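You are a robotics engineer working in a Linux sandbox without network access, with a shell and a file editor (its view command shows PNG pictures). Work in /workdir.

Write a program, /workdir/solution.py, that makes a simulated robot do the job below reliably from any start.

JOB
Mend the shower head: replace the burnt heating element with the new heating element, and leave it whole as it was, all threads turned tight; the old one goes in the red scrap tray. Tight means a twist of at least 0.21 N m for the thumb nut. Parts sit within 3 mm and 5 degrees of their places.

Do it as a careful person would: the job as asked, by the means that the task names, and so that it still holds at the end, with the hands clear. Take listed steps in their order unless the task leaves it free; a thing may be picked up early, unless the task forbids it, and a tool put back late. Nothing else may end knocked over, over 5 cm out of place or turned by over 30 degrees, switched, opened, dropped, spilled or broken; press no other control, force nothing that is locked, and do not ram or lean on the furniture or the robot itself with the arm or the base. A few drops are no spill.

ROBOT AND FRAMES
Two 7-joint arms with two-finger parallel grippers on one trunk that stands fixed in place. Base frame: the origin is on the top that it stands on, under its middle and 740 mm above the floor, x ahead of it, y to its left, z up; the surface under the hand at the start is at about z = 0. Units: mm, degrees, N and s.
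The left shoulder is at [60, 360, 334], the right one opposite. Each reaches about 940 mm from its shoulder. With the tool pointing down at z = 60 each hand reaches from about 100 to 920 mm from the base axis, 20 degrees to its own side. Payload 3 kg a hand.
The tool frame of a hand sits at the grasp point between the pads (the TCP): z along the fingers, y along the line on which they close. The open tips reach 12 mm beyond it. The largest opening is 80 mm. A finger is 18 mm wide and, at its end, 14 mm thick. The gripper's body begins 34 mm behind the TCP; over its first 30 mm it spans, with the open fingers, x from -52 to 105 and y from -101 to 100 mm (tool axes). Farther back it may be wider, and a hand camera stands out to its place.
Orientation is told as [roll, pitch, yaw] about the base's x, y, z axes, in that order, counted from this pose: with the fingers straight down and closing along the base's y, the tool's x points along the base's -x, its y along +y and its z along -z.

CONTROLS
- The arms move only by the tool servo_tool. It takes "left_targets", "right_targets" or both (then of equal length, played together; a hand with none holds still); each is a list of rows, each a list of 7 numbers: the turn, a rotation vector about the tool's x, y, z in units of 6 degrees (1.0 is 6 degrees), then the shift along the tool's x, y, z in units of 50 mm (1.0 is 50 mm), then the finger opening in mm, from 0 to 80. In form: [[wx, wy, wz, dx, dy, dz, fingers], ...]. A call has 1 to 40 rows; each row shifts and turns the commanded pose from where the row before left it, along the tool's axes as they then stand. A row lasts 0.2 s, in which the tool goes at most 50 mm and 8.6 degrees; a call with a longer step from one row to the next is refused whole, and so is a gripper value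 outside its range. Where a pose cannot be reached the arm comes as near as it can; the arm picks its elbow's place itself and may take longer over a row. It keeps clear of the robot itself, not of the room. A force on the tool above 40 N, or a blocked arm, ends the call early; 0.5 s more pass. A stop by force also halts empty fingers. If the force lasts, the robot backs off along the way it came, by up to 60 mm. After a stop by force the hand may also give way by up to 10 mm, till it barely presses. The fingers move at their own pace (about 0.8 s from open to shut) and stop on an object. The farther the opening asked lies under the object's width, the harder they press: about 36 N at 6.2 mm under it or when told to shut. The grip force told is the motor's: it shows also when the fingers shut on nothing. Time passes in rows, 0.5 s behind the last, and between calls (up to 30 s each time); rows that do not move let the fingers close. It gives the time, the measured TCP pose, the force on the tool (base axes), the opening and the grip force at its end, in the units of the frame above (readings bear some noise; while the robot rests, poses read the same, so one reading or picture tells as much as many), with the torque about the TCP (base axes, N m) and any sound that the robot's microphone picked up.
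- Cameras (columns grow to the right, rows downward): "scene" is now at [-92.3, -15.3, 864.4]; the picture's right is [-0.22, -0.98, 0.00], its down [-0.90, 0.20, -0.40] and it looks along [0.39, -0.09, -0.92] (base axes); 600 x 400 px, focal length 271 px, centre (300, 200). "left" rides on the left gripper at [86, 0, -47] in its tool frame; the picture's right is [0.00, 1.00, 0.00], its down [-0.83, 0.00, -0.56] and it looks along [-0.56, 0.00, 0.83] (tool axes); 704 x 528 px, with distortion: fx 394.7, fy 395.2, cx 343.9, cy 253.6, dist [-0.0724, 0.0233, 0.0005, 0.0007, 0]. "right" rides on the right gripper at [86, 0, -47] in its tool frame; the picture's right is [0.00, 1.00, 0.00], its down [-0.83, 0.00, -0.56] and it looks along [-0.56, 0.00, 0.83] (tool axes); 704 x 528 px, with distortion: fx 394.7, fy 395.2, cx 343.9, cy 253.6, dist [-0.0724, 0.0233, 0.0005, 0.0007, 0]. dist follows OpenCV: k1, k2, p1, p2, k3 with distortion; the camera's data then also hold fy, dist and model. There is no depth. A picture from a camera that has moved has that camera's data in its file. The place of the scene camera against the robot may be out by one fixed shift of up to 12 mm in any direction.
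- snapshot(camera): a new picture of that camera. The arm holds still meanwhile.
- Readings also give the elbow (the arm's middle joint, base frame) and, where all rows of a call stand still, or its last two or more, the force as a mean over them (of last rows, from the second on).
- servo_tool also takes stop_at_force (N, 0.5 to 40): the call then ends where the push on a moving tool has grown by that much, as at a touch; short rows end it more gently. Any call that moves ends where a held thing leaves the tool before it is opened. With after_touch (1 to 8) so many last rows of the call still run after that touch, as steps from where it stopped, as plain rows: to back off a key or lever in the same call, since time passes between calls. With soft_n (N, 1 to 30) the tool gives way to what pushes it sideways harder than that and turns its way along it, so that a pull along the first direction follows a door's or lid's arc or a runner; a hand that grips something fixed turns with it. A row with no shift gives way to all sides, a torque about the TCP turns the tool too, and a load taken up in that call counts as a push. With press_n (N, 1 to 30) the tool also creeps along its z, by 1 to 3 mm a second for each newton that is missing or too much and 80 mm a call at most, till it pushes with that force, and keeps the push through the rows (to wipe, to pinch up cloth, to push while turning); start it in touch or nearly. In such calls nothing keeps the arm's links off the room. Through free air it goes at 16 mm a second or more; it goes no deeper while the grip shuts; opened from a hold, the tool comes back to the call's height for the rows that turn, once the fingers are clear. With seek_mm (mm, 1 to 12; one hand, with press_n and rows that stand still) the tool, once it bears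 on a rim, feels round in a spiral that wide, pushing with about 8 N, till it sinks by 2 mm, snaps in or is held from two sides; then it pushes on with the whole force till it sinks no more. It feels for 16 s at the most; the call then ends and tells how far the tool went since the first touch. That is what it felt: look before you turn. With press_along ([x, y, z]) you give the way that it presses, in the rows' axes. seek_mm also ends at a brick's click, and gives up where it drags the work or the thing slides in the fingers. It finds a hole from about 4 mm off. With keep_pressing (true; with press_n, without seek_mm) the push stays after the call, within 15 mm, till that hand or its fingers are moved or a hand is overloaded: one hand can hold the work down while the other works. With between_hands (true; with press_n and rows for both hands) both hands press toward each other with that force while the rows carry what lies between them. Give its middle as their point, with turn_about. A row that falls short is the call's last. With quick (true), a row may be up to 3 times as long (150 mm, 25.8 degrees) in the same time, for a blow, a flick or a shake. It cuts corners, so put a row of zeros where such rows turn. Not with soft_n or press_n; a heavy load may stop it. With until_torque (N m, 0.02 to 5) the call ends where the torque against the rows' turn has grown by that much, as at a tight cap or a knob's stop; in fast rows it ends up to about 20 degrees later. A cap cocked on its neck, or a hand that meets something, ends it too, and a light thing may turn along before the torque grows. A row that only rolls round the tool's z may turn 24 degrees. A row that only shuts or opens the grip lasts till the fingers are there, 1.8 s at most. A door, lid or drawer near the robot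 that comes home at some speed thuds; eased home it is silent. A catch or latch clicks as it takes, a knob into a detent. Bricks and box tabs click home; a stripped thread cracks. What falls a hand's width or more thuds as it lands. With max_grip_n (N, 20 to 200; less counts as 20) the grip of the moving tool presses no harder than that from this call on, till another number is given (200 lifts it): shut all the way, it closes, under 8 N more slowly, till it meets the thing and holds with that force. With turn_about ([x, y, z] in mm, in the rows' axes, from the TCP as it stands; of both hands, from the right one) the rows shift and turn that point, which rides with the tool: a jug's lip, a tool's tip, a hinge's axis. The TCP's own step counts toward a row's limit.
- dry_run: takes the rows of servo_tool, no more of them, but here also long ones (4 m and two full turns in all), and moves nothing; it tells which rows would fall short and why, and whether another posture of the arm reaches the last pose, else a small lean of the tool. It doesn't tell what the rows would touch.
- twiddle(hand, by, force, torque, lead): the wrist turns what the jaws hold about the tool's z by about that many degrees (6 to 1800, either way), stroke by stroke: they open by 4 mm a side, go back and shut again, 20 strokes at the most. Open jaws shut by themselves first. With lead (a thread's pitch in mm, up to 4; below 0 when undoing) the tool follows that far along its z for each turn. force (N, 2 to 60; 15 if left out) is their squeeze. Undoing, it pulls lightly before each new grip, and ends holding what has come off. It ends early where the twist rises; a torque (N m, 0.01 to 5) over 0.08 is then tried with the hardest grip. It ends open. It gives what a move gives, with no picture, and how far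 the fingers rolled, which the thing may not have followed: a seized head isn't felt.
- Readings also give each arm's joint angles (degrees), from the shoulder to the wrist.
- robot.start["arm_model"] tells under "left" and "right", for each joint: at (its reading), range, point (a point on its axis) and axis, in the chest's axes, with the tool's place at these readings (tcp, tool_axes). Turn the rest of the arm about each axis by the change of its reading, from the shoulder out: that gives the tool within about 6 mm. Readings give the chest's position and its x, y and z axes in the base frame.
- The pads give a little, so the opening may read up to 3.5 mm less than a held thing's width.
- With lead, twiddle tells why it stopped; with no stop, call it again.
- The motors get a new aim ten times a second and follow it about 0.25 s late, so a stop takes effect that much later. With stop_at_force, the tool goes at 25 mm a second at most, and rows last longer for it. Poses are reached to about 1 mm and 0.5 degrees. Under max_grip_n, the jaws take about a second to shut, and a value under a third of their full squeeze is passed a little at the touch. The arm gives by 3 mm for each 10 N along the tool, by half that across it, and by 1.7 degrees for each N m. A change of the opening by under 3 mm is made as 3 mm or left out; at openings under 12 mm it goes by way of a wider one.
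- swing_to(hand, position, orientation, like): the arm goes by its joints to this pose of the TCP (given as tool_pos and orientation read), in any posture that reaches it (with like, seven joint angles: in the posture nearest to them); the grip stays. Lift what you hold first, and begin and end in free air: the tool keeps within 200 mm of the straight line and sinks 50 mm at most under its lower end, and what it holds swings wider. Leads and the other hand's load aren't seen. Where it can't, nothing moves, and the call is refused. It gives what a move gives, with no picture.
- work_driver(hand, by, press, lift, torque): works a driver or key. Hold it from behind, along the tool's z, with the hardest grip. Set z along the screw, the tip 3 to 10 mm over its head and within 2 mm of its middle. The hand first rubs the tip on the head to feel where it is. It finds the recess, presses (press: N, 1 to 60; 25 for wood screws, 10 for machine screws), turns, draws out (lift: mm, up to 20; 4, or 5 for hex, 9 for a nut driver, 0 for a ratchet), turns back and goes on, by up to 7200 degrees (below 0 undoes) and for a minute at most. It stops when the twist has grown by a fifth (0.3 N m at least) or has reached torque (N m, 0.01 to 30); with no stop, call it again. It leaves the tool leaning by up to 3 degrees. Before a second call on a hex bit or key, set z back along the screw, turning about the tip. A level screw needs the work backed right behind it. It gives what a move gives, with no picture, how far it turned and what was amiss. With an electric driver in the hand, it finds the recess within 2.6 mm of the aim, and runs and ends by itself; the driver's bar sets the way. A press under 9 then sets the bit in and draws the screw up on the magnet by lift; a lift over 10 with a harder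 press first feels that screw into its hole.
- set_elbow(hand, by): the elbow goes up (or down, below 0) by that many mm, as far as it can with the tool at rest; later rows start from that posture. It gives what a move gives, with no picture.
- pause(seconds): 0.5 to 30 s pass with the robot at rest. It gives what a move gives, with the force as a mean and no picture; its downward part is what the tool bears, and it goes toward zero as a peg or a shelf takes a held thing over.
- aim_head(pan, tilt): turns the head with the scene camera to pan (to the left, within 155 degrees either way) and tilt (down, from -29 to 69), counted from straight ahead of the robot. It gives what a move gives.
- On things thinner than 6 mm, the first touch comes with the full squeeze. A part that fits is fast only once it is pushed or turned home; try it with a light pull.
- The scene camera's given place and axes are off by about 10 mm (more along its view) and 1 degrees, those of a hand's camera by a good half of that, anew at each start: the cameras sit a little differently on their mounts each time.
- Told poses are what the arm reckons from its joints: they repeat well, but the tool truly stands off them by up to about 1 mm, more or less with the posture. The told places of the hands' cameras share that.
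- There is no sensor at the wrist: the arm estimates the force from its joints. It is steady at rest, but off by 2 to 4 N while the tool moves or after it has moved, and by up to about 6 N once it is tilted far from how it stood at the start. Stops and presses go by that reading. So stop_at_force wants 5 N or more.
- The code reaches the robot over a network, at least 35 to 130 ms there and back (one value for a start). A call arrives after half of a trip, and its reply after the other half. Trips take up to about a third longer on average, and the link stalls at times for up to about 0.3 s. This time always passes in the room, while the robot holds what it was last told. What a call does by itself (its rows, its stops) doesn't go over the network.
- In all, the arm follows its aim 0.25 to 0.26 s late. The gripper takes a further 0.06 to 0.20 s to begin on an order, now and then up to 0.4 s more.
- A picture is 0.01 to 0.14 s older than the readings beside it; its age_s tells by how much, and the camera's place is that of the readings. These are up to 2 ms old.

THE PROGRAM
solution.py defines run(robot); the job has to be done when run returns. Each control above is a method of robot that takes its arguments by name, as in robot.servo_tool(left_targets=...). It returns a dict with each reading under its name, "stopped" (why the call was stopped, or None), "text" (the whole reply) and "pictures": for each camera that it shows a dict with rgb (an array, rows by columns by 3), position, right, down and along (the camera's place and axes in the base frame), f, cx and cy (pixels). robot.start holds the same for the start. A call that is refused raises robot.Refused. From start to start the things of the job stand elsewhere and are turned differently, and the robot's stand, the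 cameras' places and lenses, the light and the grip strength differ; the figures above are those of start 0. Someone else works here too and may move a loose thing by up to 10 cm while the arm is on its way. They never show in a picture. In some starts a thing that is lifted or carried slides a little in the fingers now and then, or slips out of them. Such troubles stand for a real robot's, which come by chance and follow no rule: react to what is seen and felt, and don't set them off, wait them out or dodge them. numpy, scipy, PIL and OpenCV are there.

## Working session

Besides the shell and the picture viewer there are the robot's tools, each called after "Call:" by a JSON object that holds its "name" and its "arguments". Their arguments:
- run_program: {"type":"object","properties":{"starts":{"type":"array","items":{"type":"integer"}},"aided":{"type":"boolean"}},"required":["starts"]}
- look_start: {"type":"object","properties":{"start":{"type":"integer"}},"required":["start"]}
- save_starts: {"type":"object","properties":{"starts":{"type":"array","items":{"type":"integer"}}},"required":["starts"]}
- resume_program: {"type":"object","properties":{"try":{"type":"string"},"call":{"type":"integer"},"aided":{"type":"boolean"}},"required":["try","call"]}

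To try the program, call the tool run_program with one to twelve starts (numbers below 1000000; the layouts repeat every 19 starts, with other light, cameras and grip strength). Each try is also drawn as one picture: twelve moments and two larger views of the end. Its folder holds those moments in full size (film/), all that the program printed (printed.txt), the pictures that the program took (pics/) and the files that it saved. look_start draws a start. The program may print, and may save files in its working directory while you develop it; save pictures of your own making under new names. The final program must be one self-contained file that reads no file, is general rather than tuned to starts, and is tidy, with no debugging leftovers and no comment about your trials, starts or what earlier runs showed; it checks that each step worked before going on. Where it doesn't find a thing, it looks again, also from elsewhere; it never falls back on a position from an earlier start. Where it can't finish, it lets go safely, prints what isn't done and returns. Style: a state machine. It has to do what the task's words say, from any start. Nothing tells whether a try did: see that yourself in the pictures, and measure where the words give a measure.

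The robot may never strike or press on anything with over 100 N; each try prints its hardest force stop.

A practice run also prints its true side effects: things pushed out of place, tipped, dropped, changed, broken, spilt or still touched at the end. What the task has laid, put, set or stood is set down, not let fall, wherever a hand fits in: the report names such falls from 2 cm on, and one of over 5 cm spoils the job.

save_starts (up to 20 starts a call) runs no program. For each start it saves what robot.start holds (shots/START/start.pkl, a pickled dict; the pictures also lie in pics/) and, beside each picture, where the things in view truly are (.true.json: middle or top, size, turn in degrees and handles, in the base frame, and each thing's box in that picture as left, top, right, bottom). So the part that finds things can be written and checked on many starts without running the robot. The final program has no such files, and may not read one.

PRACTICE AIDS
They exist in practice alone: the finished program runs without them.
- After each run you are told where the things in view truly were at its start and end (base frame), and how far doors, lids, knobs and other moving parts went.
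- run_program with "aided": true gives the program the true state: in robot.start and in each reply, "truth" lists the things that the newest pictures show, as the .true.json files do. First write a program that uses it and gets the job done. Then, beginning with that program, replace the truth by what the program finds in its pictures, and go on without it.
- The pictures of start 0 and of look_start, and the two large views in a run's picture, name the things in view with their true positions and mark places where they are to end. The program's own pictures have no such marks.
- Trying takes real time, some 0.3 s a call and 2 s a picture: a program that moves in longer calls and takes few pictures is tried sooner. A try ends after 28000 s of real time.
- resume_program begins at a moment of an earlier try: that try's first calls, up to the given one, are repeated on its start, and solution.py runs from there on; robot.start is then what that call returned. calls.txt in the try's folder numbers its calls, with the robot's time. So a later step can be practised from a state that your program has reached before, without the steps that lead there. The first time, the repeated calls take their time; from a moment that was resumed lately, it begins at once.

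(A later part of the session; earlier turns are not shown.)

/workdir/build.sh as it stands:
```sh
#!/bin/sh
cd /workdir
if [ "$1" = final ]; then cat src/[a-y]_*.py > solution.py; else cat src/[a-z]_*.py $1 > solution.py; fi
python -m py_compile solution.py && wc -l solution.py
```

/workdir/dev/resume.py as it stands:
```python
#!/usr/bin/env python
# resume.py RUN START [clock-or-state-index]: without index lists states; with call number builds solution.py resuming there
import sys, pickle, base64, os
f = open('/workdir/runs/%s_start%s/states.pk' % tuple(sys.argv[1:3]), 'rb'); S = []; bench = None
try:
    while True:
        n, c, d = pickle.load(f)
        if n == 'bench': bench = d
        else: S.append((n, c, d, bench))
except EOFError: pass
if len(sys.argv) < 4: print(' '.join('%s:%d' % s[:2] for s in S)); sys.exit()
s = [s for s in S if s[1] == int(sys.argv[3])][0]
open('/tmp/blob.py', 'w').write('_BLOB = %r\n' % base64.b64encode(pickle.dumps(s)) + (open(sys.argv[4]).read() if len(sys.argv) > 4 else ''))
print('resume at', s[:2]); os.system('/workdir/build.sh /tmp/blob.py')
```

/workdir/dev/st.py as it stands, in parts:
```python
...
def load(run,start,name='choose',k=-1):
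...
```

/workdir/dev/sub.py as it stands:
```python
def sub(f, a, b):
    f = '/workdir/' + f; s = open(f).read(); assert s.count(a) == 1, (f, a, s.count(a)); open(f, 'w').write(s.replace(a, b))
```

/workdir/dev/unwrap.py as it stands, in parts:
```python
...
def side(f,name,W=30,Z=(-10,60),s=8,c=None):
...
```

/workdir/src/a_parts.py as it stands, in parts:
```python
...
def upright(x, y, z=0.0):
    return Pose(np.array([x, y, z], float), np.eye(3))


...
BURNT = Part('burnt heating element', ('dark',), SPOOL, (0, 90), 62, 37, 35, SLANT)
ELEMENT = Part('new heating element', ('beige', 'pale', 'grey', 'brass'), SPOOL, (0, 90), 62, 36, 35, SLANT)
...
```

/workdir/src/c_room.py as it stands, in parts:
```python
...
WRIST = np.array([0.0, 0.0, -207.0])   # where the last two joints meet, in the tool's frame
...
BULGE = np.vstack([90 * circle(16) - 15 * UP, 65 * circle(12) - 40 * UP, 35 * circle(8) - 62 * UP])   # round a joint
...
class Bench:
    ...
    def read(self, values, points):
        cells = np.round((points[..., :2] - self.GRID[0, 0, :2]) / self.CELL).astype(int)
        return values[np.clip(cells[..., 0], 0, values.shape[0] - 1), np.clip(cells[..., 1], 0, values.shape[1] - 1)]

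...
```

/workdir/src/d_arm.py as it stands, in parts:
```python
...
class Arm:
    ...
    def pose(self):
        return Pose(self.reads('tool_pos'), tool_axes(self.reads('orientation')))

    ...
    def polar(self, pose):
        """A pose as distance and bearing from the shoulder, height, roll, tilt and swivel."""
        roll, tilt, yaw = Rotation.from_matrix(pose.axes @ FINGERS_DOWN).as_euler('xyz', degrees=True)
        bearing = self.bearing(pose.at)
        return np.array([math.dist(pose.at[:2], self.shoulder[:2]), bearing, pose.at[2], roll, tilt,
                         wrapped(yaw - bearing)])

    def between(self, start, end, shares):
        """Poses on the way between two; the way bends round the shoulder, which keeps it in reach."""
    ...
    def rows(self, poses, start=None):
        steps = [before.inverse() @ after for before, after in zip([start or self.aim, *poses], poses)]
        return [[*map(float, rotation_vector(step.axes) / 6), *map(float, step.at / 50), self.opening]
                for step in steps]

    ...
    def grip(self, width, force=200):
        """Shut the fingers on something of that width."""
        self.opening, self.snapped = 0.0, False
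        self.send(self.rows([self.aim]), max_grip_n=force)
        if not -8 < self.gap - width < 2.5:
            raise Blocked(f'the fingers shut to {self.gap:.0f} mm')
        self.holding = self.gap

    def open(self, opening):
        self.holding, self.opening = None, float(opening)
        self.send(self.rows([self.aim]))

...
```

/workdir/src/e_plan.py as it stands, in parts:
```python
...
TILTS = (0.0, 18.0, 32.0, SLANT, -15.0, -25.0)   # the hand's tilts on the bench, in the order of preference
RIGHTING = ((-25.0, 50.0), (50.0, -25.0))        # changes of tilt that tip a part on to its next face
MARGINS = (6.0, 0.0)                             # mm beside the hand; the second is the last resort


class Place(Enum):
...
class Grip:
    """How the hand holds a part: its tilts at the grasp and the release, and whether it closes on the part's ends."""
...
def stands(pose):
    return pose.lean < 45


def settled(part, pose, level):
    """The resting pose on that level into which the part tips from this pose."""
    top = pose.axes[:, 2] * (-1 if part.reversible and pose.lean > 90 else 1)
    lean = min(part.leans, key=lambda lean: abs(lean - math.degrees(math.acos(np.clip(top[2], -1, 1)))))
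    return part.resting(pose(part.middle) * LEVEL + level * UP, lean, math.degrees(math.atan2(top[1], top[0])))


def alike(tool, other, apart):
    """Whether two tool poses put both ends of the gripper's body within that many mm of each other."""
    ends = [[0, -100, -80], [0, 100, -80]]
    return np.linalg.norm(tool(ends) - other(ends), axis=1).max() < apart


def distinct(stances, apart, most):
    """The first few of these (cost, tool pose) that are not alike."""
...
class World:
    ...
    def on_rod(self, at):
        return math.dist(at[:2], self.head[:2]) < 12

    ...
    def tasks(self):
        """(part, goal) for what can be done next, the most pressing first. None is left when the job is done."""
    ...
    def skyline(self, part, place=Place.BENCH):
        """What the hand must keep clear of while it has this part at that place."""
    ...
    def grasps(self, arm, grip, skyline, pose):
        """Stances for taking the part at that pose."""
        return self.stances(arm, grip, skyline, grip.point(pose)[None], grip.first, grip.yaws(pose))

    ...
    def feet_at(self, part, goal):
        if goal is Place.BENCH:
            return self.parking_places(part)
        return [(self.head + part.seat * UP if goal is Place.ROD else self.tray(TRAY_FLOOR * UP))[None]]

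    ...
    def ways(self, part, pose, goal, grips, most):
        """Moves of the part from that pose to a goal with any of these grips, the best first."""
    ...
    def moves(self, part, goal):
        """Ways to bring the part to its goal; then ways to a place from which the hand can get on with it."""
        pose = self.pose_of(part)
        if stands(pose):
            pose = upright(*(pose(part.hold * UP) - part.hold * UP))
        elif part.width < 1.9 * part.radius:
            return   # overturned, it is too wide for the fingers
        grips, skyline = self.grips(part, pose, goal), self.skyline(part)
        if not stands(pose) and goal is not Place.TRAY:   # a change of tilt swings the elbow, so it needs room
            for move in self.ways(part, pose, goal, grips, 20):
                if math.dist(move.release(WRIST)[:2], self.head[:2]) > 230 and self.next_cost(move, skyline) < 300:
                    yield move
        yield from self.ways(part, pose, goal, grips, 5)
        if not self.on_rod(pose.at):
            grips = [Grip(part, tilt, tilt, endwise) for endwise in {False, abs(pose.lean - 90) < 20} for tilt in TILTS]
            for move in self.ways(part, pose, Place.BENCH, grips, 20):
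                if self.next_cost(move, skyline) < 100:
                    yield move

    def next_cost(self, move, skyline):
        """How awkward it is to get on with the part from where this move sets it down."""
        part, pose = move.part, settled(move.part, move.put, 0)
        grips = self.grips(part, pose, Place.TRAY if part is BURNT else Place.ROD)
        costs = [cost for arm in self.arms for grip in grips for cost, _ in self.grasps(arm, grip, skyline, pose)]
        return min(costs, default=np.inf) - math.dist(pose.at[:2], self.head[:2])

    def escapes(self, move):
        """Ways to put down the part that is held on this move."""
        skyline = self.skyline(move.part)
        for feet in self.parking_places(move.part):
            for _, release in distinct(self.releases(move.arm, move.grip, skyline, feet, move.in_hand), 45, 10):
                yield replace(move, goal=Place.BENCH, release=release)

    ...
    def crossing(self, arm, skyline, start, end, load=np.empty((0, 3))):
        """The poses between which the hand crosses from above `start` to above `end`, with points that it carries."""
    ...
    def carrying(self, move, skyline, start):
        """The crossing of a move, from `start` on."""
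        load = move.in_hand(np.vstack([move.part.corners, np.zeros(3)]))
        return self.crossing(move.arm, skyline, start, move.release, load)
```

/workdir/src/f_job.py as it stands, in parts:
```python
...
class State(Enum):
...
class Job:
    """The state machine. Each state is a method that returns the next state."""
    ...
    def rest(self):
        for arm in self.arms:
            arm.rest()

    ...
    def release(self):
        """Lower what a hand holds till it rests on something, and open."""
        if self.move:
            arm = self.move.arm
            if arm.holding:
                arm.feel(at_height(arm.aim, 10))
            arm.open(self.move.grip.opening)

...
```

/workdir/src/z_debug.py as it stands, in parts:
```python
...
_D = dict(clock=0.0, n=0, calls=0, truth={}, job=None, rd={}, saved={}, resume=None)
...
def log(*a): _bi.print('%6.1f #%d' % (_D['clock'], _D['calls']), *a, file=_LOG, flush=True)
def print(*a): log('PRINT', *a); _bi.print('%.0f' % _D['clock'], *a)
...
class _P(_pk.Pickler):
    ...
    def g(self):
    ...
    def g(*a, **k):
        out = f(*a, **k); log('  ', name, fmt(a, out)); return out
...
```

```bash
cd /workdir; dev/lg 059 49 380 470 230 | awk 'NR<=14 || NR%6==0' | cut -c1-250 | head -40; grep -c dry runs/059_start49/log.txt; for s in 40 48; do grep -B4 -A2 "above 40\|40 N" runs/059_start$s/log.txt | grep -v "snap my" | cut -c1-260 | head -9; echo; done; dev/lg 059 38 512 560 200
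```

```text
 380.3 #190 l 1 {'max_grip_n': 200} p [220.6,139.2,98.7] o [-0.2,47.1,-53.9] F [-0.1,1.8,1.5] Tz -0.08 gap 34.0 
 380.3 #190 CARRY burnt heating element
 382.1 #191 l 6 p [220.2,139.4,111.6] o [-0.2,47.0,-53.9] F [0.1,1.4,-0.4] Tz -0.04 gap 34.0 
 384.4 #192 l 8 p [219.9,139.4,227.3] o [-0.2,47.1,-54.0] F [0.2,2.2,-0.3] Tz -0.06 gap 34.0 
 387.2 #193 l 11 p [263.3,-155.3,227.0] o [0.3,46.9,-38.2] F [0.2,3.1,0.2] Tz 0.13 gap 34.0 
 387.2 #193 SET_DOWN burnt heating element
 395.8 #194 l 40 {'saf': 8} p [262.9,-154.8,68.1] o [0.3,46.9,-38.3] F [0.4,3.2,1.3] Tz -0.01 gap 34.0 
 397.1 #195 l 3 {'saf': 8} p [263.1,-154.9,56.3] o [0.3,47.0,-38.3] F [1.1,0.8,0.1] Tz -0.14 gap 34.0 
 399.9 #196 l 14 {'saf': 6.0} p [263.2,-154.9,41.0] o [0.2,46.9,-38.3] F [1.9,1.9,1.4] Tz 0.05 gap 34.0 
 399.9 #196 LET_GO burnt heating element
 400.9 #197 l 1 p [263.2,-154.9,40.9] o [0.2,46.9,-38.3] F [2.0,1.7,0.8] Tz 0.05 gap 52.1 
 402.7 #198 l 6 p [263.0,-154.8,116.0] o [0.2,46.9,-38.2] F [-0.7,2.1,-0.4] Tz -0.09 gap 52.1 
 402.7 #199 best ting element [ 263.2 -154.8 25. ] lean 0 1.13 | [ 266.1 -156.8 21.5] lean 90 0.61 TRUE [263.0,-154.0,25.0] foot 4.0 tilt 0
 402.7 #199 LOOK_ROUND burnt heating element
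 410.6 #205 CHOOSE 
 410.6 #211 dry r right hand would fall short: row 10,11,12,13 (row 10: the arm would meet the other arm; short by 20.0 mm and 4.0 degrees; no clear posture reaches the last p
 410.6 #217 dry r right hand would fall short: row 10,11,12,13 (row 10: the arm would meet the other arm; short by 5.0 mm and 1.0 degrees; no clear posture reaches the last po
 410.6 #223 dry r right hand would fall short: row 10,11,12,13 (row 10: the arm would meet the other arm; short by 11.0 mm and 3.0 degrees; no clear posture reaches the last p
 410.6 #229 dry r right hand would fall short: row 11,12,13 (row 11: the arm would meet the other arm; short by 93.0 mm and 13.0 degrees; no clear posture reaches the last pose
 410.6 #235 dry l left hand would fall short: row 10,11,12 (row 10: the arm would meet the robot's body; short by 32.0 mm and 10.0 degrees; another posture of the arm reaches t
 410.6 #246 dry l left hand would fall short: row 15,16 (row 15: the arm would meet the robot's body; short by 18.0 mm and 7.0 degrees; another posture of the arm reaches the la
 410.6 #253 dry r right hand would fall short: row 10,11,12,13 (row 10: the arm would meet the other arm; short by 20.0 mm and 4.0 degrees; no clear posture reaches the last p
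 410.6 #259 dry r right hand would fall short: row 10,11,12,13 (row 10: the arm would meet the other arm; short by 5.0 mm and 1.0 degrees; no clear posture reaches the last po
 410.6 #265 dry r right hand would fall short: row 10,11,12,13 (row 10: the arm would meet the other arm; short by 11.0 mm and 3.0 degrees; no clear posture reaches the last p
 410.6 #271 dry r right hand would fall short: row 11,12,13 (row 11: the arm would meet the other arm; short by 93.0 mm and 13.0 degrees; no clear posture reaches the last pose
 410.6 #277 dry l left hand would fall short: row 10,11,12 (row 10: the arm would meet the robot's body; short by 32.0 mm and 10.0 degrees; another posture of the arm reaches t
 410.6 #288 dry l left hand would fall short: row 15,16 (row 15: the arm would meet the robot's body; short by 18.0 mm and 7.0 degrees; another posture of the arm reaches the la
73
 781.8 #445     l 22 {'stop_at_force': 16} p [220.2, 39.7, 180.1] o [0.2, 0.0, -63.2] F [0.6, -0.2, 1.1] Tz -0.04 gap 19.2 
 783.1 #446     l 4  p [220.1, 40.2, 180.1] o [0.2, 0.0, -63.2] F [0.6, -1.2, 0.8] Tz -0.03 gap 19.2 
 786.4 #447     l 22 {'stop_at_force': 24} p [220.3, 39.7, 180.0] o [0.2, 0.0, -63.2] F [0.1, 0.3, 5.3] Tz 0.02 gap 19.2 
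 787.7 #448     l 4  p [220.1, 40.2, 180.5] o [0.2, 0.0, -63.2] F [0.5, -2.2, 0.2] Tz 0.09 gap 19.2 
 792.6 #449     l 22 {'stop_at_force': 33} p [220.1, 39.4, 177.3] o [0.3, -0.5, -63.2] F [1.0, -1.9, 0.6] Tz 0.12 gap 19.2 heard: snap / stopped in row 22 (left hand): the force on the tool passed its limit at 40 N (the readings are from after the stop); the c
 792.6 #449 LET_GO end cap
 793.8 #450     l 1  p [220.1, 39.3, 177.3] o [0.3, -0.5, -63.2] F [1.2, -1.4, 0.2] Tz 0.07 gap 37.1 

 247.3 #137     l 14  p [450.3, 359.4, 254.3] o [-0.2, 0.1, -14.8] F [-1.3, -0.1, -0.4] Tz 0.06 gap 28.6 
 247.3 #137 SET_DOWN spray head
 255.8 #138     l 40 {'stop_at_force': 8} p [449.5, 359.5, 94.1] o [-0.3, 0.1, -14.8] F [-0.8, -0.3, -0.1] Tz 0.02 gap 28.6 
 257.2 #139     l 4 {'stop_at_force': 8} p [449.7, 359.7, 78.4] o [-0.3, 0.1, -14.8] F [-0.3, 0.9, 0.3] Tz 0.07 gap 28.6 
 259.4 #140     l 14 {'stop_at_force': 6.0} p [449.8, 359.5, 63.8] o [-0.2, 0.1, -14.8] F [0.0, -1.7, -1.5] Tz -0.07 gap 28.6 stopped in row 9 (left hand): the force on the tool passed its limit at 40 N (the readings are from after the stop); the commanded pos
 259.4 #140 LET_GO spray head
 260.4 #141     l 1  p [449.8, 359.5, 63.7] o [-0.3, 0.1, -14.8] F [-0.2, -1.2, -0.7] Tz -0.01 gap 44.6 

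 514.3 #270 l 13 p [380.4,359.4,541.0] o [0.0,0.3,-0.2] F [-2.3,0.3,-0.1] Tz 0.05 gap 80.0 
 515.2 #271 swing l [380.1,360.4,539.6] [-0.2,-40.5,0.1,125.0,0.0,95.5,0.0] 
 515.2 #272 CHOOSE 
 515.2 #273 move spray head ROD left [409.9 179.1 64.2] [0. 0.] -> [269.6 40.1 152.2] [0. 0.] cost 220 cpu 0.1
 515.2 #273 APPROACH spray head
 519.5 #274 l 16 p [409.7,179.0,139.5] o [0.0,0.3,-27.4] F [-2.6,0.7,1.7] Tz 0.03 gap 45.0 
 519.5 #275 best spray head [410. 178.9 32. ] lean 0 0.81 | [396.4 177.1 32. ] lean 180 0.38 TRUE [411.0,179.0,32.0] foot 0.0 tilt 0
 519.5 #275 GRASP spray head
 523.9 #276 l 17 {'saf': 10} p [409.8,178.9,74.4] o [-0.1,-0.2,-27.4] F [-1.5,-0.5,-0.4] Tz 0.05 gap 45.0 
 525.6 #277 l 6 {'saf': 10} p [409.7,179.4,64.6] o [-0.1,-0.1,-27.4] F [-2.6,0.8,0.0] Tz 0.04 gap 45.0 
 527.3 #278 l 1 {'max_grip_n': 200} p [409.7,179.4,64.5] o [-0.1,-0.2,-27.4] F [-2.6,0.7,0.0] Tz 0.03 gap 0.0 
 527.3 #278 PRINT spray head: the fingers shut to 0 mm
 527.3 #278 BACK_OFF spray head
 528.6 #279 l 1 p [409.7,179.4,64.5] o [-0.1,-0.1,-27.4] F [-2.5,0.7,-0.1] Tz 0.03 gap 44.8 
 528.6 #279 LOOK_ROUND spray head
 530.5 #281 l 6 p [408.9,178.8,225.2] o [-0.1,-0.2,-27.4] F [-1.1,0.9,-2.0] Tz 0.01 gap 44.8 
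 533.3 #283 l 11 p [378.6,361.0,540.5] o [-0.2,0.0,-0.1] F [-2.4,0.8,-0.8] Tz 0.0 gap 79.6 
 534.1 #284 swing l [379.6,359.8,540.1] [-0.8,-40.5,0.5,124.9,0.5,95.6,-0.6] 
 534.1 #285 CHOOSE 
 534.1 #285 SEARCH 
 537.6 #288 l 11 p [409.9,178.5,249.9] o [0.1,30.1,-27.3] F [-2.3,3.0,0.6] Tz -0.01 gap 79.6 
 537.6 #289 best spray head [350.7 189.2 32. ] lean 0 0.97 | [349.3 171.6 56. ] lean 90 0.56 TRUE [351.0,189.0,32.0] foot 0.0 tilt 0
 537.6 #289 best spray head [350.7 189.2 32. ] lean 0 0.97 | [349.3 171.6 56. ] lean 90 0.56 TRUE [351.0,189.0,32.0] foot 0.0 tilt 0
 537.6 #289 CHOOSE 
 540.6 #291 l 10 p [379.7,360.5,540.1] o [-0.3,0.0,0.0] F [-1.8,0.0,0.3] Tz 0.01 gap 79.6 
 541.3 #292 swing l [379.9,360.1,539.7] [-0.7,-40.4,0.3,124.9,0.4,95.6,-0.5] 
 541.3 #293 move spray head ROD right [350.7 189.2 64.2] [ 0. 20.] -> [269.6 40.1 152.2] [0. 0.] cost 331 cpu 0.1
 541.3 #293 APPROACH spray head
 547.5 #294 r 25 p [347.1,188.8,139.1] o [0.3,0.1,82.3] F [1.1,0.7,-0.3] Tz 0.22 gap 44.6 
 547.5 #295 best spray head [350.1 188.5 32. ] lean 0 0.85 | [347.7 193.3 32. ] lean 180 0.44 TRUE [351.0,189.0,32.0] foot 0.0 tilt 0
 547.5 #295 GRASP spray head
 551.8 #296 r 17 {'saf': 10} p [348.3,188.2,75.0] o [0.3,0.1,82.3] F [0.2,1.4,1.2] Tz 0.18 gap 44.6 
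 553.5 #297 r 6 {'saf': 10} p [348.9,188.2,65.0] o [0.3,0.1,82.2] F [0.9,0.0,0.1] Tz 0.11 gap 44.6 
 555.0 #298 r 1 {'max_grip_n': 200} p [349.0,188.2,65.1] o [0.3,0.1,82.3] F [0.8,0.0,-0.1] Tz 0.11 gap 29.2 
 555.0 #298 CARRY spray head
 556.8 #299 r 6 p [348.7,188.6,77.0] o [0.3,0.1,82.3] F [0.6,0.2,-0.9] Tz 0.02 gap 29.2 
 559.5 #300 r 11 p [348.8,188.6,255.4] o [0.4,0.1,82.3] F [0.7,2.7,-1.4] Tz 0.25 gap 29.2 
```

```bash
cd /workdir; grep -l "move new heating element" runs/*_start{11,30}/log.txt 2>/dev/null | while read f; do echo $f; grep "move new heating" $f | cut -c1-200; done; cat > /tmp/a.py <<'E'
exec(open('/workdir/dev/st.py').read())
job=load('059',49,'choose',-1); w=job.world; pose=upright(*w.loose[ELEMENT].at[:2])
print(w.head,pose.at,w.tasks())if 0 else print(w.head,pose.at,[(p.name,g) for p,g in w.tasks()])
hp=hand_points
def old(at,axes,opening,shoulder):
    P=hp(at,axes,opening,shoulder); n=len(BULGE); return np.concatenate([P[:,:-4*n],P[:,-3*n:]],1)
for name,f in (('new',hp),('old',old)):
  hand_points=f
  for w.margin in MARGINS:
    sk=w.skyline(ELEMENT)
    for arm in w.arms:
      for t in TILTS:
        G=w.grasps(arm,Grip(ELEMENT,t,t),sk,pose)
        if G: print(name,w.margin,arm.side,t,' '.join('%d:%d'%(round(arm.polar(p)[5]),c) for c,p in sorted(G,key=lambda g:arm.polar(g[1])[5])))
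E
python /tmp/a.py | cut -c1-330; grep dry runs/059_start49/log.txt | sed 's/.*dry //; s/short by [^;]*;//' | cut -c1-170| sort | uniq -c
```

```text
runs/043_start11/log.txt
 413.4 #281   move new heating element BENCH left [ 84.2 159.6  36. ] [ 32. -55.] -> [310. 520.  36.] [32.  0.] cost 1042 cpu 4.4
 468.9 #301   move new heating element ROD left [310.9 519.6  36. ] [47.  5.] -> [220.9 140.   98. ] [47. 10.] cost 399 cpu 0.1
[220.89 139.48   0.  ] [ 83.82 155.37   0.  ] [('new heating element', <Place.ROD: 3>)]
new 6.0 left 18.0 -75:1133 -70:1116 -65:1100 -60:1084 -55:1069 -50:1055 -45:1192 35:1169 40:1030 45:1192 50:1205 55:1219 60:1234 65:1250 70:1266 75:1283
new 6.0 left 32.0 -90:985 -85:957 -80:930 -75:904 -70:880 -65:856 -60:834 -55:813 -50:794 -45:926 -40:1060
new 6.0 left 47.0 -100:991 -95:954 -90:918 -85:884 -80:851 -75:820 -70:790 -65:761 -60:735 -55:710 -50:687 -45:665 -40:796 -35:928
new 6.0 left -15.0 110:1007 115:999 120:991 125:1134 130:1127 135:1272
new 6.0 left -25.0 95:996 100:979 105:963 110:948 115:933 120:920 125:908 130:1047 135:1037
new 6.0 right 0.0 -135:542 -130:539 -125:536 -120:683 -115:680 -110:677 -105:524 -100:521 -95:518 -90:515 -85:512 -80:509 -75:656 -70:653 -65:500 -60:497 -55:494 -50:641 -45:788 35:782 40:635 45:788 125:836 130:689 135:842
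new 6.0 right 18.0 -135:842 -130:689 -125:836 -120:833 -115:830 -110:827 -105:824 -100:821 -95:818 -90:815 -85:812 -80:809 -75:806 -70:803 -65:800 -60:647 -55:794 30:779 35:632 40:485 45:638 50:641 55:644 60:647 65:650 70:653 75:656 80:659 85:662 90:665 95:668 100:671 105:674 110:677 115:680 120:683 125:686 130:689 135:692
new 6.0 right 32.0 25:776 30:629 35:482 40:485 45:488 50:491 55:494 60:497 65:500 70:503 75:506 80:509 85:512 90:515 95:518 100:521 105:524 110:527 115:530 120:533 125:536 130:539 135:542
new 6.0 right 47.0 15:770 20:623 25:626 30:479 35:482 40:485 45:488 50:491 55:494 60:497 65:500 70:503 75:506 80:509 85:512 90:515 95:518 100:521 105:524 110:527 115:530 120:533 125:536 130:539 135:542
new 6.0 right -15.0 -135:542 -130:539 -125:536 -120:533 -115:530 -110:527 -105:524 -100:521 -95:518 -90:515 -85:512 -80:509 -75:506 -70:503 -65:500 -60:497 -55:494 -50:491 -45:638 -40:635 45:788 125:836 130:839
new 6.0 right -25.0 -135:542 -130:539 -125:536 -120:533 -115:530 -110:527 -105:524 -100:521 -95:518 -90:515 -85:512 -80:509 -75:506 -70:503 -65:500 -60:497 -55:494 -50:491 -45:488 -40:635 -35:782
new 0.0 left 18.0 -75:1133 -70:1116 -65:1100 -60:1084 -55:1069 -50:1055 -45:1192 -40:1180 35:1169 40:1030 45:1192 50:1205 55:1219 60:1234 65:1250 70:1266 75:1283
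new 0.0 left 32.0 -90:985 -85:957 -80:930 -75:904 -70:880 -65:856 -60:834 -55:813 -50:794 -45:926 -40:1060 -35:1045 45:1076
new 0.0 left 47.0 -100:991 -95:954 -90:918 -85:884 -80:851 -75:820 -70:790 -65:761 -60:735 -55:710 -50:687 -45:665 -40:796 -35:928 -30:912
new 0.0 left -15.0 110:1007 115:999 120:991 125:1134 130:1127 135:1272
new 0.0 left -25.0 95:996 100:979 105:963 110:948 115:933 120:920 125:908 130:1047 135:1037
new 0.0 right 0.0 -135:542 -130:539 -125:536 -120:683 -115:680 -110:677 -105:524 -100:521 -95:518 -90:515 -85:512 -80:509 -75:656 -70:653 -65:500 -60:497 -55:494 -50:641 -45:788 -40:785 30:779 35:782 40:635 45:788 50:791 125:836 130:689 135:842
new 0.0 right 18.0 -135:842 -130:689 -125:836 -120:833 -115:830 -110:827 -105:824 -100:821 -95:818 -90:815 -85:812 -80:809 -75:806 -70:803 -65:800 -60:647 -55:794 -50:791 25:776 30:779 35:632 40:485 45:638 50:641 55:644 60:647 65:650 70:653 75:656 80:659 85:662 90:665 95:668 100:671 105:674 110:677 115:680 120:683 125:686 130:68
new 0.0 right 32.0 -125:836 -65:800 -60:797 20:773 25:776 30:629 35:482 40:485 45:488 50:491 55:494 60:497 65:500 70:503 75:506 80:509 85:512 90:515 95:518 100:521 105:524 110:527 115:530 120:533 125:536 130:539 135:542
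new 0.0 right 47.0 15:770 20:623 25:626 30:479 35:482 40:485 45:488 50:491 55:494 60:497 65:500 70:503 75:506 80:509 85:512 90:515 95:518 100:521 105:524 110:527 115:530 120:533 125:536 130:539 135:542
new 0.0 right -15.0 -135:542 -130:539 -125:536 -120:533 -115:530 -110:527 -105:524 -100:521 -95:518 -90:515 -85:512 -80:509 -75:506 -70:503 -65:500 -60:497 -55:494 -50:491 -45:638 -40:635 -35:782 40:785 45:788 50:791 125:836 130:839 135:842
new 0.0 right -25.0 -135:542 -130:539 -125:536 -120:533 -115:530 -110:527 -105:524 -100:521 -95:518 -90:515 -85:512 -80:509 -75:506 -70:503 -65:500 -60:497 -55:494 -50:491 -45:488 -40:635 -35:782 -30:779 45:788 125:836
old 6.0 left 18.0 -75:1133 -70:1116 -65:1100 -60:1084 -55:1069 -50:1055 -45:1192 35:1169 40:1030 45:1192 50:1205 55:1219 60:1234 65:1250 70:1266 75:1283
old 6.0 left 32.0 -90:985 -85:957 -80:930 -75:904 -70:880 -65:856 -60:834 -55:813 -50:794 -45:926 -40:1060
old 6.0 left 47.0 -100:991 -95:954 -90:918 -85:884 -80:851 -75:820 -70:790 -65:761 -60:735 -55:710 -50:687 -45:665 -40:796 -35:928
old 6.0 left -15.0 110:1007 115:999 120:991 125:1134 130:1127 135:1272
old 6.0 left -25.0 95:996 100:979 105:963 110:948 115:933 120:920 125:908 130:1047 135:1037
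old 6.0 right 0.0 -135:542 -130:539 -125:536 -120:683 -115:680 -110:677 -105:524 -100:521 -95:518 -90:515 -85:512 -80:509 -75:656 -70:653 -65:500 -60:497 -55:494 -50:641 -45:788 35:782 40:635 45:788 125:836 130:689 135:842
old 6.0 right 18.0 -135:842 -130:689 -125:836 -120:833 -115:830 -110:827 -105:824 -100:821 -95:818 -90:815 -85:812 -80:809 -75:806 -70:803 -65:800 -60:647 -55:794 30:779 35:632 40:485 45:638 50:641 55:644 60:647 65:650 70:653 75:656 80:659 85:662 90:665 95:668 100:671 105:674 110:677 115:680 120:683 125:686 130:689 135:692
old 6.0 right 32.0 25:776 30:629 35:482 40:485 45:488 50:491 55:494 60:497 65:500 70:503 75:506 80:509 85:512 90:515 95:518 100:521 105:524 110:527 115:530 120:533 125:536 130:539 135:542
old 6.0 right 47.0 15:770 20:623 25:626 30:479 35:482 40:485 45:488 50:491 55:494 60:497 65:500 70:503 75:506 80:509 85:512 90:515 95:518 100:521 105:524 110:527 115:530 120:533 125:536 130:539 135:542
old 6.0 right -15.0 -135:542 -130:539 -125:536 -120:533 -115:530 -110:527 -105:524 -100:521 -95:518 -90:515 -85:512 -80:509 -75:506 -70:503 -65:500 -60:497 -55:494 -50:491 -45:638 -40:635 45:788 125:836 130:839
old 6.0 right -25.0 -135:542 -130:539 -125:536 -120:533 -115:530 -110:527 -105:524 -100:521 -95:518 -90:515 -85:512 -80:509 -75:506 -70:503 -65:500 -60:497 -55:494 -50:491 -45:488 -40:635 -35:782
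old 0.0 left 18.0 -75:1133 -70:1116 -65:1100 -60:1084 -55:1069 -50:1055 -45:1192 -40:1180 35:1169 40:1030 45:1192 50:1205 55:1219 60:1234 65:1250 70:1266 75:1283
old 0.0 left 32.0 -90:985 -85:957 -80:930 -75:904 -70:880 -65:856 -60:834 -55:813 -50:794 -45:926 -40:1060 -35:1045 45:1076
old 0.0 left 47.0 -100:991 -95:954 -90:918 -85:884 -80:851 -75:820 -70:790 -65:761 -60:735 -55:710 -50:687 -45:665 -40:796 -35:928 -30:912
old 0.0 left -15.0 110:1007 115:999 120:991 125:1134 130:1127 135:1272
old 0.0 left -25.0 95:996 100:979 105:963 110:948 115:933 120:920 125:908 130:1047 135:1037
old 0.0 right 0.0 -135:542 -130:539 -125:536 -120:683 -115:680 -110:677 -105:524 -100:521 -95:518 -90:515 -85:512 -80:509 -75:656 -70:653 -65:500 -60:497 -55:494 -50:641 -45:788 -40:785 30:779 35:782 40:635 45:788 50:791 125:836 130:689 135:842
old 0.0 right 18.0 -135:842 -130:689 -125:836 -120:833 -115:830 -110:827 -105:824 -100:821 -95:818 -90:815 -85:812 -80:809 -75:806 -70:803 -65:800 -60:647 -55:794 -50:791 25:776 30:779 35:632 40:485 45:638 50:641 55:644 60:647 65:650 70:653 75:656 80:659 85:662 90:665 95:668 100:671 105:674 110:677 115:680 120:683 125:686 130:68
old 0.0 right 32.0 -125:836 -65:800 -60:797 20:773 25:776 30:629 35:482 40:485 45:488 50:491 55:494 60:497 65:500 70:503 75:506 80:509 85:512 90:515 95:518 100:521 105:524 110:527 115:530 120:533 125:536 130:539 135:542
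old 0.0 right 47.0 15:770 20:623 25:626 30:479 35:482 40:485 45:488 50:491 55:494 60:497 65:500 70:503 75:506 80:509 85:512 90:515 95:518 100:521 105:524 110:527 115:530 120:533 125:536 130:539 135:542
old 0.0 right -15.0 -135:542 -130:539 -125:536 -120:533 -115:530 -110:527 -105:524 -100:521 -95:518 -90:515 -85:512 -80:509 -75:506 -70:503 -65:500 -60:497 -55:494 -50:491 -45:638 -40:635 -35:782 40:785 45:788 50:791 125:836 130:839 135:842
old 0.0 right -25.0 -135:542 -130:539 -125:536 -120:533 -115:530 -110:527 -105:524 -100:521 -95:518 -90:515 -85:512 -80:509 -75:506 -70:503 -65:500 -60:497 -55:494 -50:491 -45:488 -40:635 -35:782 -30:779 45:788 125:836
      2 l left hand would fall short: row 10, 11, 12 (row 10: the arm would meet the robot's body;  another posture of the arm reaches t
      4 l left hand would fall short: row 10, 11, 12 (row 10: the arm would meet the robot's body;  no clear posture reaches the last pos
      2 l left hand would fall short: row 10, 11, 12, 13, 14 (row 10: the arm would meet the robot's body;  another posture of the arm re
      2 l left hand would fall short: row 10, 11, 12, 13, 14, 15 (row 10: the arm would meet the robot's body;  another posture of the a
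      2 l left hand would fall short: row 10, 11, 12, 13, 14, 15 (row 10: the arm would meet the robot's body;  another posture of the ar
      2 l left hand would fall short: row 15, 16 (row 15: the arm would meet the robot's body;  another posture of the arm reaches the la
      6 l left hand would fall short: row 15, 16, 17, 18, 19, 20, 21, 22 (row 15: the arm would meet the robot's body;  another posture 
      2 l left hand would fall short: row 15, 16, 17, 18, 19, 20, 21, 22 (row 15: the arm would meet the robot's body;  another posture o
      2 l left hand would fall short: row 15, 16, 17, 18, 19, 20, 21, 22, 23 (row 15: the arm would meet the robot's body;  another post
      2 r right hand would fall short: row 10, 11, 12, 13 (row 10: the arm would meet the other arm;  another posture of the arm reaches 
     12 r right hand would fall short: row 10, 11, 12, 13 (row 10: the arm would meet the other arm;  no clear posture reaches the last p
      4 r right hand would fall short: row 10, 11, 12, 13 (row 10: the arm would meet the other arm;  no clear posture reaches the last po
      4 r right hand would fall short: row 10, 11, 12, 13, 14, 15, 16, 17, 18 (row 10: the arm would meet the other arm;  another posture
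      2 r right hand would fall short: row 10, 11, 12, 13, 14, 15, 16, 17, 18 (row 10: the arm would meet the other arm;  another posture 
      2 r right hand would fall short: row 10, 11, 12, 13, 14, 15, 16, 17, 18, 19, 20, 21, 22, 23 (row 10: the arm would meet the other arm; short by 10.0 mm and 2.0 degr
      2 r right hand would fall short: row 10, 11, 12, 13, 14, 15, 16, 17, 18, 19, 20, 21, 22, 23 (row 10: the arm would meet the other arm; short by 15.0 mm and 3.0 degr
      2 r right hand would fall short: row 10, 11, 12, 13, 14, 15, 16, 17, 18, 19, 20, 21, 22, 23 (row 10: the arm would meet the other arm; short by 20.0 mm and 4.0 degr
      2 r right hand would fall short: row 10, 11, 12, 13, 14, 15, 16, 17, 18, 19, 20, 21, 22, 23 (row 10: the arm would meet the other arm; short by 5.0 mm and 1.0 degre
      2 r right hand would fall short: row 10, 11, 12, 13, 14, 15, 16, 17, 18, 19, 20, 21, 22, 23, 24 (row 10: the arm would meet the other arm; short by 11.0 mm and 3.0 
      2 r right hand would fall short: row 10, 11, 12, 13, 14, 15, 16, 17, 18, 19, 20, 21, 22, 23, 24 (row 10: the arm would meet the other arm; short by 13.0 mm and 3.0 
      4 r right hand would fall short: row 11, 12, 13 (row 11: the arm would meet the other arm;  no clear posture reaches the last pose
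      2 r right hand would fall short: row 11, 12, 13 (row 11: the arm would meet the robot's body;  another posture of the arm reaches 
      2 r right hand would fall short: row 11, 12, 13, 14, 15, 16, 17, 18, 19, 20, 21, 22 (row 11: the arm would meet the other arm;  an
      2 r right hand would fall short: row 11, 12, 13, 14, 15, 16, 17, 18, 19, 20, 21, 22, 23, 24 (row 11: the arm would meet the other arm; short by 63.0 mm and 16.0 deg
      2 r right hand would fall short: row 11, 12, 13, 14, 15, 16, 17, 18, 19, 20, 21, 22, 23, 24 (row 11: the arm would meet the robot's body; short by 81.0 mm and 21.0 
      1 r right hand would fall short: row 2, 3 (row 2: the arm would meet the other arm;  another posture of the arm reaches the last pos
```

```bash
cd /workdir; cat > /tmp/p.py <<'E'
def _probe(self):
    self.rest(); w=self.world; pose=upright(*w.loose[ELEMENT].at[:2]); w.margin=6.0; sk=w.skyline(ELEMENT)
    def dry(arm,stops):
        poses=[]
        for start,end in zip([arm.aim,*stops],stops):
            _, bearing, _, _, _, swivel = np.abs(arm.polar(end) - arm.polar(start))
            count = 2 + int(max(bearing / 12, swivel / 40)); poses += arm.between(start, end, np.arange(1, count + 1) / count)
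        try: t=self.robot._r.dry_run(**{arm.side+'_targets':arm.rows(poses)})['text']
        except Exception as e: return 'refused'
        if 'every row is in reach' in t: return 'OK'
        l=[l for l in t.split('\n') if 'short' in l][0]
        return 'n=%d '%len(poses)+l.split('(')[1][:75].replace('the arm would meet','').replace('short by','')
    for arm in w.arms:
        for t in TILTS:
            for c,g in distinct(w.grasps(arm,Grip(ELEMENT,t,t),sk,pose),20,25):
                there=[*w.crossing(arm,sk,arm.aim,g),g]
                r=dry(arm,there)
                log('G',arm.side,t,round(arm.polar(g)[5]),int(c),r)
    n=0; seen=[]
    for m in w.moves(ELEMENT,Place.ROD):
        arm=m.arm
        if arm.side=='right': continue
        there=[*w.crossing(arm,sk,arm.aim,m.grasp),m.grasp]
        key=(m.grip.first,round(arm.polar(m.grasp)[5]))
        if key in seen: continue
        if dry(arm,there)!='OK': seen.append(key); continue
        on=w.carrying(m,sk,m.grasp)
        log('M',key,m.release.at,round(arm.polar(m.release)[5]),'h',on[0].at[2],len(there),dry(arm,[*there,*on,m.release]))
        n+=1
        if n>25: break
    return State.END
Job.choose=lambda self: (_D.__setitem__('resume',None), _probe(self))[1]
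Job.survey=Job.choose
E
python dev/resume.py 059 49 205 /tmp/p.py
```

```text
1718 solution.py
resume at ('choose', 205)
```

Call:
{"name": "resume_program", "arguments": {"try": "059_start49", "call": 205, "aided": true}}

```text
start 49: the program ran to its end; ended at 459 s after 110 calls; force stops 0; side effects: none; picture: runs/060_start49/film.png
truly, at the start (base frame, mm): heating element middle [84.0, 156.0, 21.0], turned -111.0 degrees; spray head middle [220.0, 140.0, 120.0], turned -90.0 degrees; thumb nut middle [220.0, 140.0, 158.0], turned -90.0 degrees; end cap middle [220.0, 140.0, 175.0], turned -90.0 degrees; scrap top [270.0, -160.0, 4.0], turned -90.0 degrees; washer tin middle [590.0, 600.0, 159.0], turned -90.0 degrees; grease tin middle [590.0, 730.0, 139.0], turned -90.0 degrees; shower leaflet middle [501.0, 130.0, 133.0], turned -97.0 degrees
truly, at the end (base frame, mm): heating element middle [84.0, 156.0, 21.0], turned -111.0 degrees; heating chamber middle [290.0, 440.0, 24.0], turned -7.0 degrees; seal ring middle [290.0, 440.0, 52.0], turned -7.0 degrees; filter screen middle [309.0, 580.0, 8.0], turned 21.0 degrees; spray head middle [391.0, -300.0, 32.0], turned -148.0 degrees; thumb nut middle [270.0, -22.0, 6.0], turned -174.0 degrees; end cap middle [330.0, 300.0, 9.0], turned -139.0 degrees; burnt heating element middle [263.0, -154.0, 25.0], turned -74.0 degrees; scrap top [270.0, -160.0, 4.0], turned -90.0 degrees; putty tin middle [590.0, -380.0, 146.0], turned -90.0 degrees
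```

```bash
cd /workdir; grep " G \| M " runs/060_start49/log.txt | cut -c12-150 | sed 's/no clear posture.*/NO/; s/another post.*/other/; s/ degrees;//' | awk '/^ *G right/ && !/OK/ {n++; next} {print} END{print n" right grasps fail"}'
```

```text
 G left 18.0 40 1030 OK
 G left 18.0 -50 1055 n=12 row 11: joint 2, 4 at its end 
 G left 18.0 -65 1100 n=12 row 11: joint 2, 4 at its end 
 G left 18.0 55 1219 n=12 row 11: joint 2, 4 at its end 
 G left 18.0 70 1266 n=12 row 11: joint 2, 4 at its end 
 G left 32.0 -50 794 OK
 G left 32.0 -65 856 OK
 G left 32.0 -80 930 n=12 row 11:  the robot's body;  61.0 mm and 0.0 degre
 G left 47.0 -45 665 n=12 row 10:  the robot's body;  14.0 mm and 4.0 degre
 G left 47.0 -55 710 n=12 row 10:  the robot's body;  27.0 mm and 9.0 degre
 G left 47.0 -65 761 n=12 row 10:  the robot's body;  32.0 mm and 10.0 degr
 G left 47.0 -75 820 OK
 G left 47.0 -85 884 OK
 G left 47.0 -35 928 n=12 row 11:  the robot's body;  83.0 mm and 0.0 degre
 G left 47.0 -95 954 n=12 row 10:  the robot's body;  14.0 mm and 6.0 degre
 G left -15.0 120 991 n=12 row 11: joint 2, 4 at its end 
 G left -15.0 135 1272 n=12 row 11: joint 2, 4 at its end 
 G left -25.0 125 908 OK
 G left -25.0 110 948 n=12 row 11: joint 2, 4 at its end 
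 G left -25.0 95 996 n=12 row 9: joint 2, 4 at its end 
 G right 0.0 40 635 OK
 G right 18.0 -105 824 OK
 G right -15.0 45 788 OK
 M (47.0, -75) [220.9 139.5  98. ] 10 h 226.0 3 n=20 row 15:  the robot's body;  24.0 mm and 21.0 degr
 M (47.0, -75) [220.9 139.5  98. ] 35 h 226.0 3 n=20 row 15:  the robot's body;  25.0 mm and 27.0 degr
 M (47.0, -85) [220.9 139.5  98. ] 10 h 226.0 3 n=20 row 15:  the robot's body;  15.0 mm and 15.0 degr
 M (47.0, -85) [220.9 139.5  98. ] 35 h 226.0 3 n=20 row 15:  the robot's body;  18.0 mm and 21.0 degr
 M (47.0, -75) [220.9 139.5  98. ] 60 h 226.0 3 n=21 row 15:  the robot's body;  19.0 mm and 24.0 degr
 M (47.0, -85) [220.9 139.5  98. ] 60 h 226.0 3 n=21 row 15:  the robot's body;  13.0 mm and 18.0 degr
 M (47.0, -75) [220.9 139.5  98. ] -15 h 226.0 3 n=20 row 15:  the robot's body;  21.0 mm and 14.0 degr
 M (47.0, -85) [220.9 139.5  98. ] -15 h 226.0 3 n=20 row 15:  the robot's body;  11.0 mm and 8.0 degre
 M (47.0, -75) [220.9 139.5  98. ] -40 h 226.0 3 n=20 row 15:  the robot's body;  17.0 mm and 9.0 degre
 M (47.0, -85) [220.9 139.5  98. ] -40 h 226.0 3 n=20 row 15:  the robot's body;  3.0 mm and 2.0 degree
 M (47.0, -75) [290. 680.  36.] 0 h 226.00000000000003 3 n=29 row 15:  the robot's body;  18.0 mm and 7.0 degre
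 M (47.0, -85) [290. 680.  36.] 0 h 226.0 3 OK
 M (47.0, -75) [290. 680.  36.] 0 h 226.00000000000003 3 n=29 row 15:  the robot's body;  18.0 mm and 7.0 degre
 M (47.0, -85) [290. 680.  36.] 0 h 226.0 3 OK
 M (47.0, -75) [290. 680.  36.] 0 h 226.00000000000003 3 n=29 row 15:  the robot's body;  18.0 mm and 7.0 degre
 M (47.0, -85) [290. 680.  36.] 0 h 226.0 3 OK
50 right grasps fail
```

```bash
cd /workdir; cat > /tmp/a.py <<'E'
exec(open('/workdir/dev/st.py').read())
job=load('059',49,'choose',-1); w=job.world; pose=upright(*w.loose[ELEMENT].at[:2]); w.margin=6.0; sk=w.skyline(ELEMENT)
print([len(f) for f in w.feet_at(ELEMENT,Place.BENCH)])
for t in (0.0,18.0,32.0):
    seen=[]; 
    for m in w.ways(ELEMENT,pose,Place.BENCH,[Grip(ELEMENT,t,t)],20):
        if any(o.arm is m.arm and alike(o.release,m.release,1) for o in seen): continue
        seen.append(m)
    print(t,[(m.arm.side[0],int(m.release.at[0]),int(m.release.at[1]),int(min(999,w.next_cost(m,sk)))) for m in seen])
E
python /tmp/a.py | tr -d " '"
```

```text
[182,182,182]
0.0[(r,230,300,413),(r,230,320,285),(r,230,340,216),(r,230,340,216),(r,230,340,216),(r,230,340,216),(r,230,340,216),(r,270,340,369),(r,190,-20,265),(r,230,320,285),(r,230,340,216),(r,190,-20,265),(r,250,360,222),(r,250,360,222),(r,270,340,369),(r,250,360,222),(r,190,-20,265),(r,250,320,363),(r,190,-40,283),(r,250,360,222)]
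18.0[(r,190,-20,265),(r,190,-40,283),(r,190,-20,265),(r,230,300,413),(r,230,340,216),(r,230,300,413),(r,250,360,222),(r,190,-40,283),(r,230,300,413),(r,230,320,285),(r,230,320,285),(r,250,320,363),(r,170,-40,343),(r,170,-60,317),(r,150,-20,424),(r,190,-40,283),(r,150,-40,301),(r,150,-20,424),(r,250,360,222),(r,190,-40,283),(l,370,480,239),(l,190,-20,265),(l,190,-40,283),(l,190,-20,265),(l,190,-40,283),(l,190,-40,283),(l,190,-20,265),(l,130,-180,162),(l,130,-180,162),(l,130,-180,162),(l,130,-200,174),(l,130,-200,174),(l,130,-180,162),(l,130,-180,162),(l,170,-60,317),(l,110,-200,174),(l,150,-220,182),(l,130,-180,162),(l,130,-180,162),(l,150,-220,182)]
32.0[(r,190,-40,283),(r,230,340,216),(r,190,-40,283),(r,230,320,285),(r,190,-40,283),(r,190,-40,283),(r,190,-40,283),(r,270,340,369),(r,170,-60,317),(r,170,-60,317),(r,170,-60,317),(r,190,-20,265),(r,150,-100,341),(r,150,-80,350),(l,190,-20,265),(r,150,-40,301),(r,150,-60,251),(r,190,-20,265),(r,250,300,428),(r,150,-20,424),(r,250,360,222),(l,190,-40,283),(l,170,-60,317),(l,170,-60,317),(l,150,-100,341),(l,190,-40,283),(l,150,-100,341),(l,130,-140,277),(l,190,-20,265),(l,190,-20,265),(l,130,-180,162),(l,190,-20,265),(l,190,-40,283),(l,130,-180,162),(l,130,-180,162),(l,130,-200,174),(l,130,-200,174),(l,130,-180,162),(l,170,-60,317),(l,130,-180,162)]
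```

```bash
cd /workdir; cat > /tmp/e.py <<'E'
exec(open('/workdir/dev/sub.py').read())
s=open('/workdir/src/e_plan.py').read()
a=s.index("        grips, skyline = self.grips(part, pose, goal), self.skyline(part)\n"); b=s.index("    def escapes(")
s=s[:a]+'''        if goal is not Place.BENCH or self.on_rod(pose.at):
            yield from self.ways(part, pose, goal, self.grips(part, pose, goal), 5)
        elif not stands(pose):
            yield from self.handy_ways(part, pose, self.grips(part, pose, goal))
        if not self.on_rod(pose.at):
            grips = [Grip(part, tilt, tilt, endwise) for endwise in {False, abs(pose.lean - 90) < 20} for tilt in TILTS]
            yield from self.handy_ways(part, pose, grips)

    def handy_ways(self, part, pose, grips):
        """Moves to a place on the bench from which the part can be taken again, the handy ones first."""
        skyline, second_best = self.skyline(part), []
        for move in self.ways(part, pose, Place.BENCH, grips, 20):
            cost = self.awkwardness(part, settled(part, move.put, 0), skyline)
            if move.grip.first != move.grip.last and math.dist(move.release(WRIST)[:2], self.head[:2]) < 230:
                cost += AWKWARD   # a change of tilt swings the elbow, so it needs room
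            if cost < HANDY:
                yield move
            elif cost < np.inf:
                second_best.append((2 * cost + move.cost, move))
        yield from (move for _, move in sorted(second_best, key=lambda way: way[0]))

    def awkwardness(self, part, pose, skyline):
        """How hard it is for a hand to get on with the part from that pose."""
        grips = self.grips(part, pose, Place.TRAY if part is BURNT else Place.ROD)
        costs = [cost for arm in self.arms for grip in grips for cost, _ in self.grasps(arm, grip, skyline, pose)]
        return min(costs, default=np.inf) - math.dist(pose.at[:2], self.head[:2])

'''+s[b:]
open('/workdir/src/e_plan.py','w').write(s)
sub('src/e_plan.py',"""the second is the last resort
""","""the second is the last resort
HANDY, AWKWARD = 100.0, 300.0                    # costs of a grasp, beyond its distance from the head
""")
E
python /tmp/e.py; cat > /tmp/a.py <<'E'
exec(open('/workdir/dev/st.py').read())
for run in ('059','043'):
  for d in sorted(glob.glob('/workdir/runs/%s_start*'%run),key=lambda d:int(d.split('start')[1])%19):
    st=int(d.split('start')[1]); job=load(run,st,'choose',0); w=job.world; w.margin=6.0
    if ELEMENT not in w.loose: print(st,'no element'); continue
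    a=w.awkwardness(ELEMENT,w.loose[ELEMENT],w.skyline(ELEMENT)); w.stack=(); b=w.awkwardness(ELEMENT,w.loose[ELEMENT],w.skyline(ELEMENT))
    print(run,st,st%19,w.loose[ELEMENT].at[:2].round(),w.head[:2].round(),'whole %.0f bare %.0f'%(a,b),[l.split('element')[1][:18].split('[')[0]+l.split(']')[1]+']' for l in open(d+'/log.txt') if 'move new heating' in l])
E
python /tmp/a.py
```

```text
059 38 0 [220. 210.] [270.  40.] whole 56 bare 56 [' ROD right  [ 47. -50.]', ' ROD right  [ 47. -55.]']
059 39 1 [201. 198.] [271.  90.] whole 179 bare 179 [' BENCH right  [  0. -90.]', ' ROD right  [ 47. -20.]']
059 40 2 [327. 354.] [220.  41.] whole 105 bare 105 [' ROD left  [47. 60.]']
059 41 3 [369. 306.] [220.  41.] whole 239 bare 219 [' ROD left  [ 47. 100.]', ' ROD left  [ 47. 130.]']
059 42 4 [169. 170.] [271.  41.] whole 158 bare 158 [' ROD right  [ 47. -50.]']
059 43 5 [297. 188.] [220.  39.] whole 186 bare 186 [' ROD right  [47. 40.]', ' ROD right  [47. 40.]']
059 44 6 [ 244. -211.] [ 270. -110.] whole 492 bare 253 [' ROD left  [ 47. -15.]']
059 45 7 [ 80. 166.] [270.  89.] whole 293 bare 293 [' ROD left  [47.  0.]']
059 46 8 [422. 203.] [270. -59.] whole 54 bare 54 [' ROD right  [47. 90.]']
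059 47 9 [321. 298.] [220.  39.] whole 74 bare 74 [' ROD left  [47. 55.]']
059 48 10 [329. 199.] [269.  40.] whole 189 bare 189 [' ROD left  [47. 65.]']
059 49 11 [ 84. 155.] [221. 139.] whole 342 bare 342 []
043 0 0 [224. 207.] [269.  40.] whole 74 bare 74 [' ROD right  [ 47. -45.]']
043 20 1 [206. 199.] [270.  91.] whole 210 bare 180 [' BENCH left  [18. 25.]', ' ROD right  [ 47. 130.]']
043 3 3 [379. 308.] [220.  41.] whole 256 bare 256 [' ROD left  [ 47. 115.]']
043 23 4 [172. 169.] [270.  41.] whole 156 bare 156 [' ROD right  [ 47. -30.]']
043 7 7 [ 82. 172.] [270.  90.] whole 267 bare 267 [' ROD left  [47. -5.]']
27 no element
043 28 9 [316. 295.] [221.  39.] whole 171 bare 171 [' ROD left  [47. 70.]']
043 10 10 [331. 197.] [271.  40.] whole 192 bare 192 [' ROD right  [47. 50.]']
043 11 11 [ 84. 160.] [221. 140.] whole 323 bare 323 [' BENCH left  [ 32. -55.]', ' ROD left  [47.  5.]']
043 12 12 [ 95. 160.] [ 269. -210.] whole 285 bare 285 [' ROD right  [  47. -105.]', ' ROD right  [ 47. -95.]']
043 32 13 [388. 290.] [270.  -9.] whole 48 bare 48 [' ROD left  [47. 80.]']
043 33 14 [137. -47.] [270.  -9.] whole 467 bare 467 [' BENCH left  [ 0. 55.]', ' ROD left  [ 47. 105.]']
```

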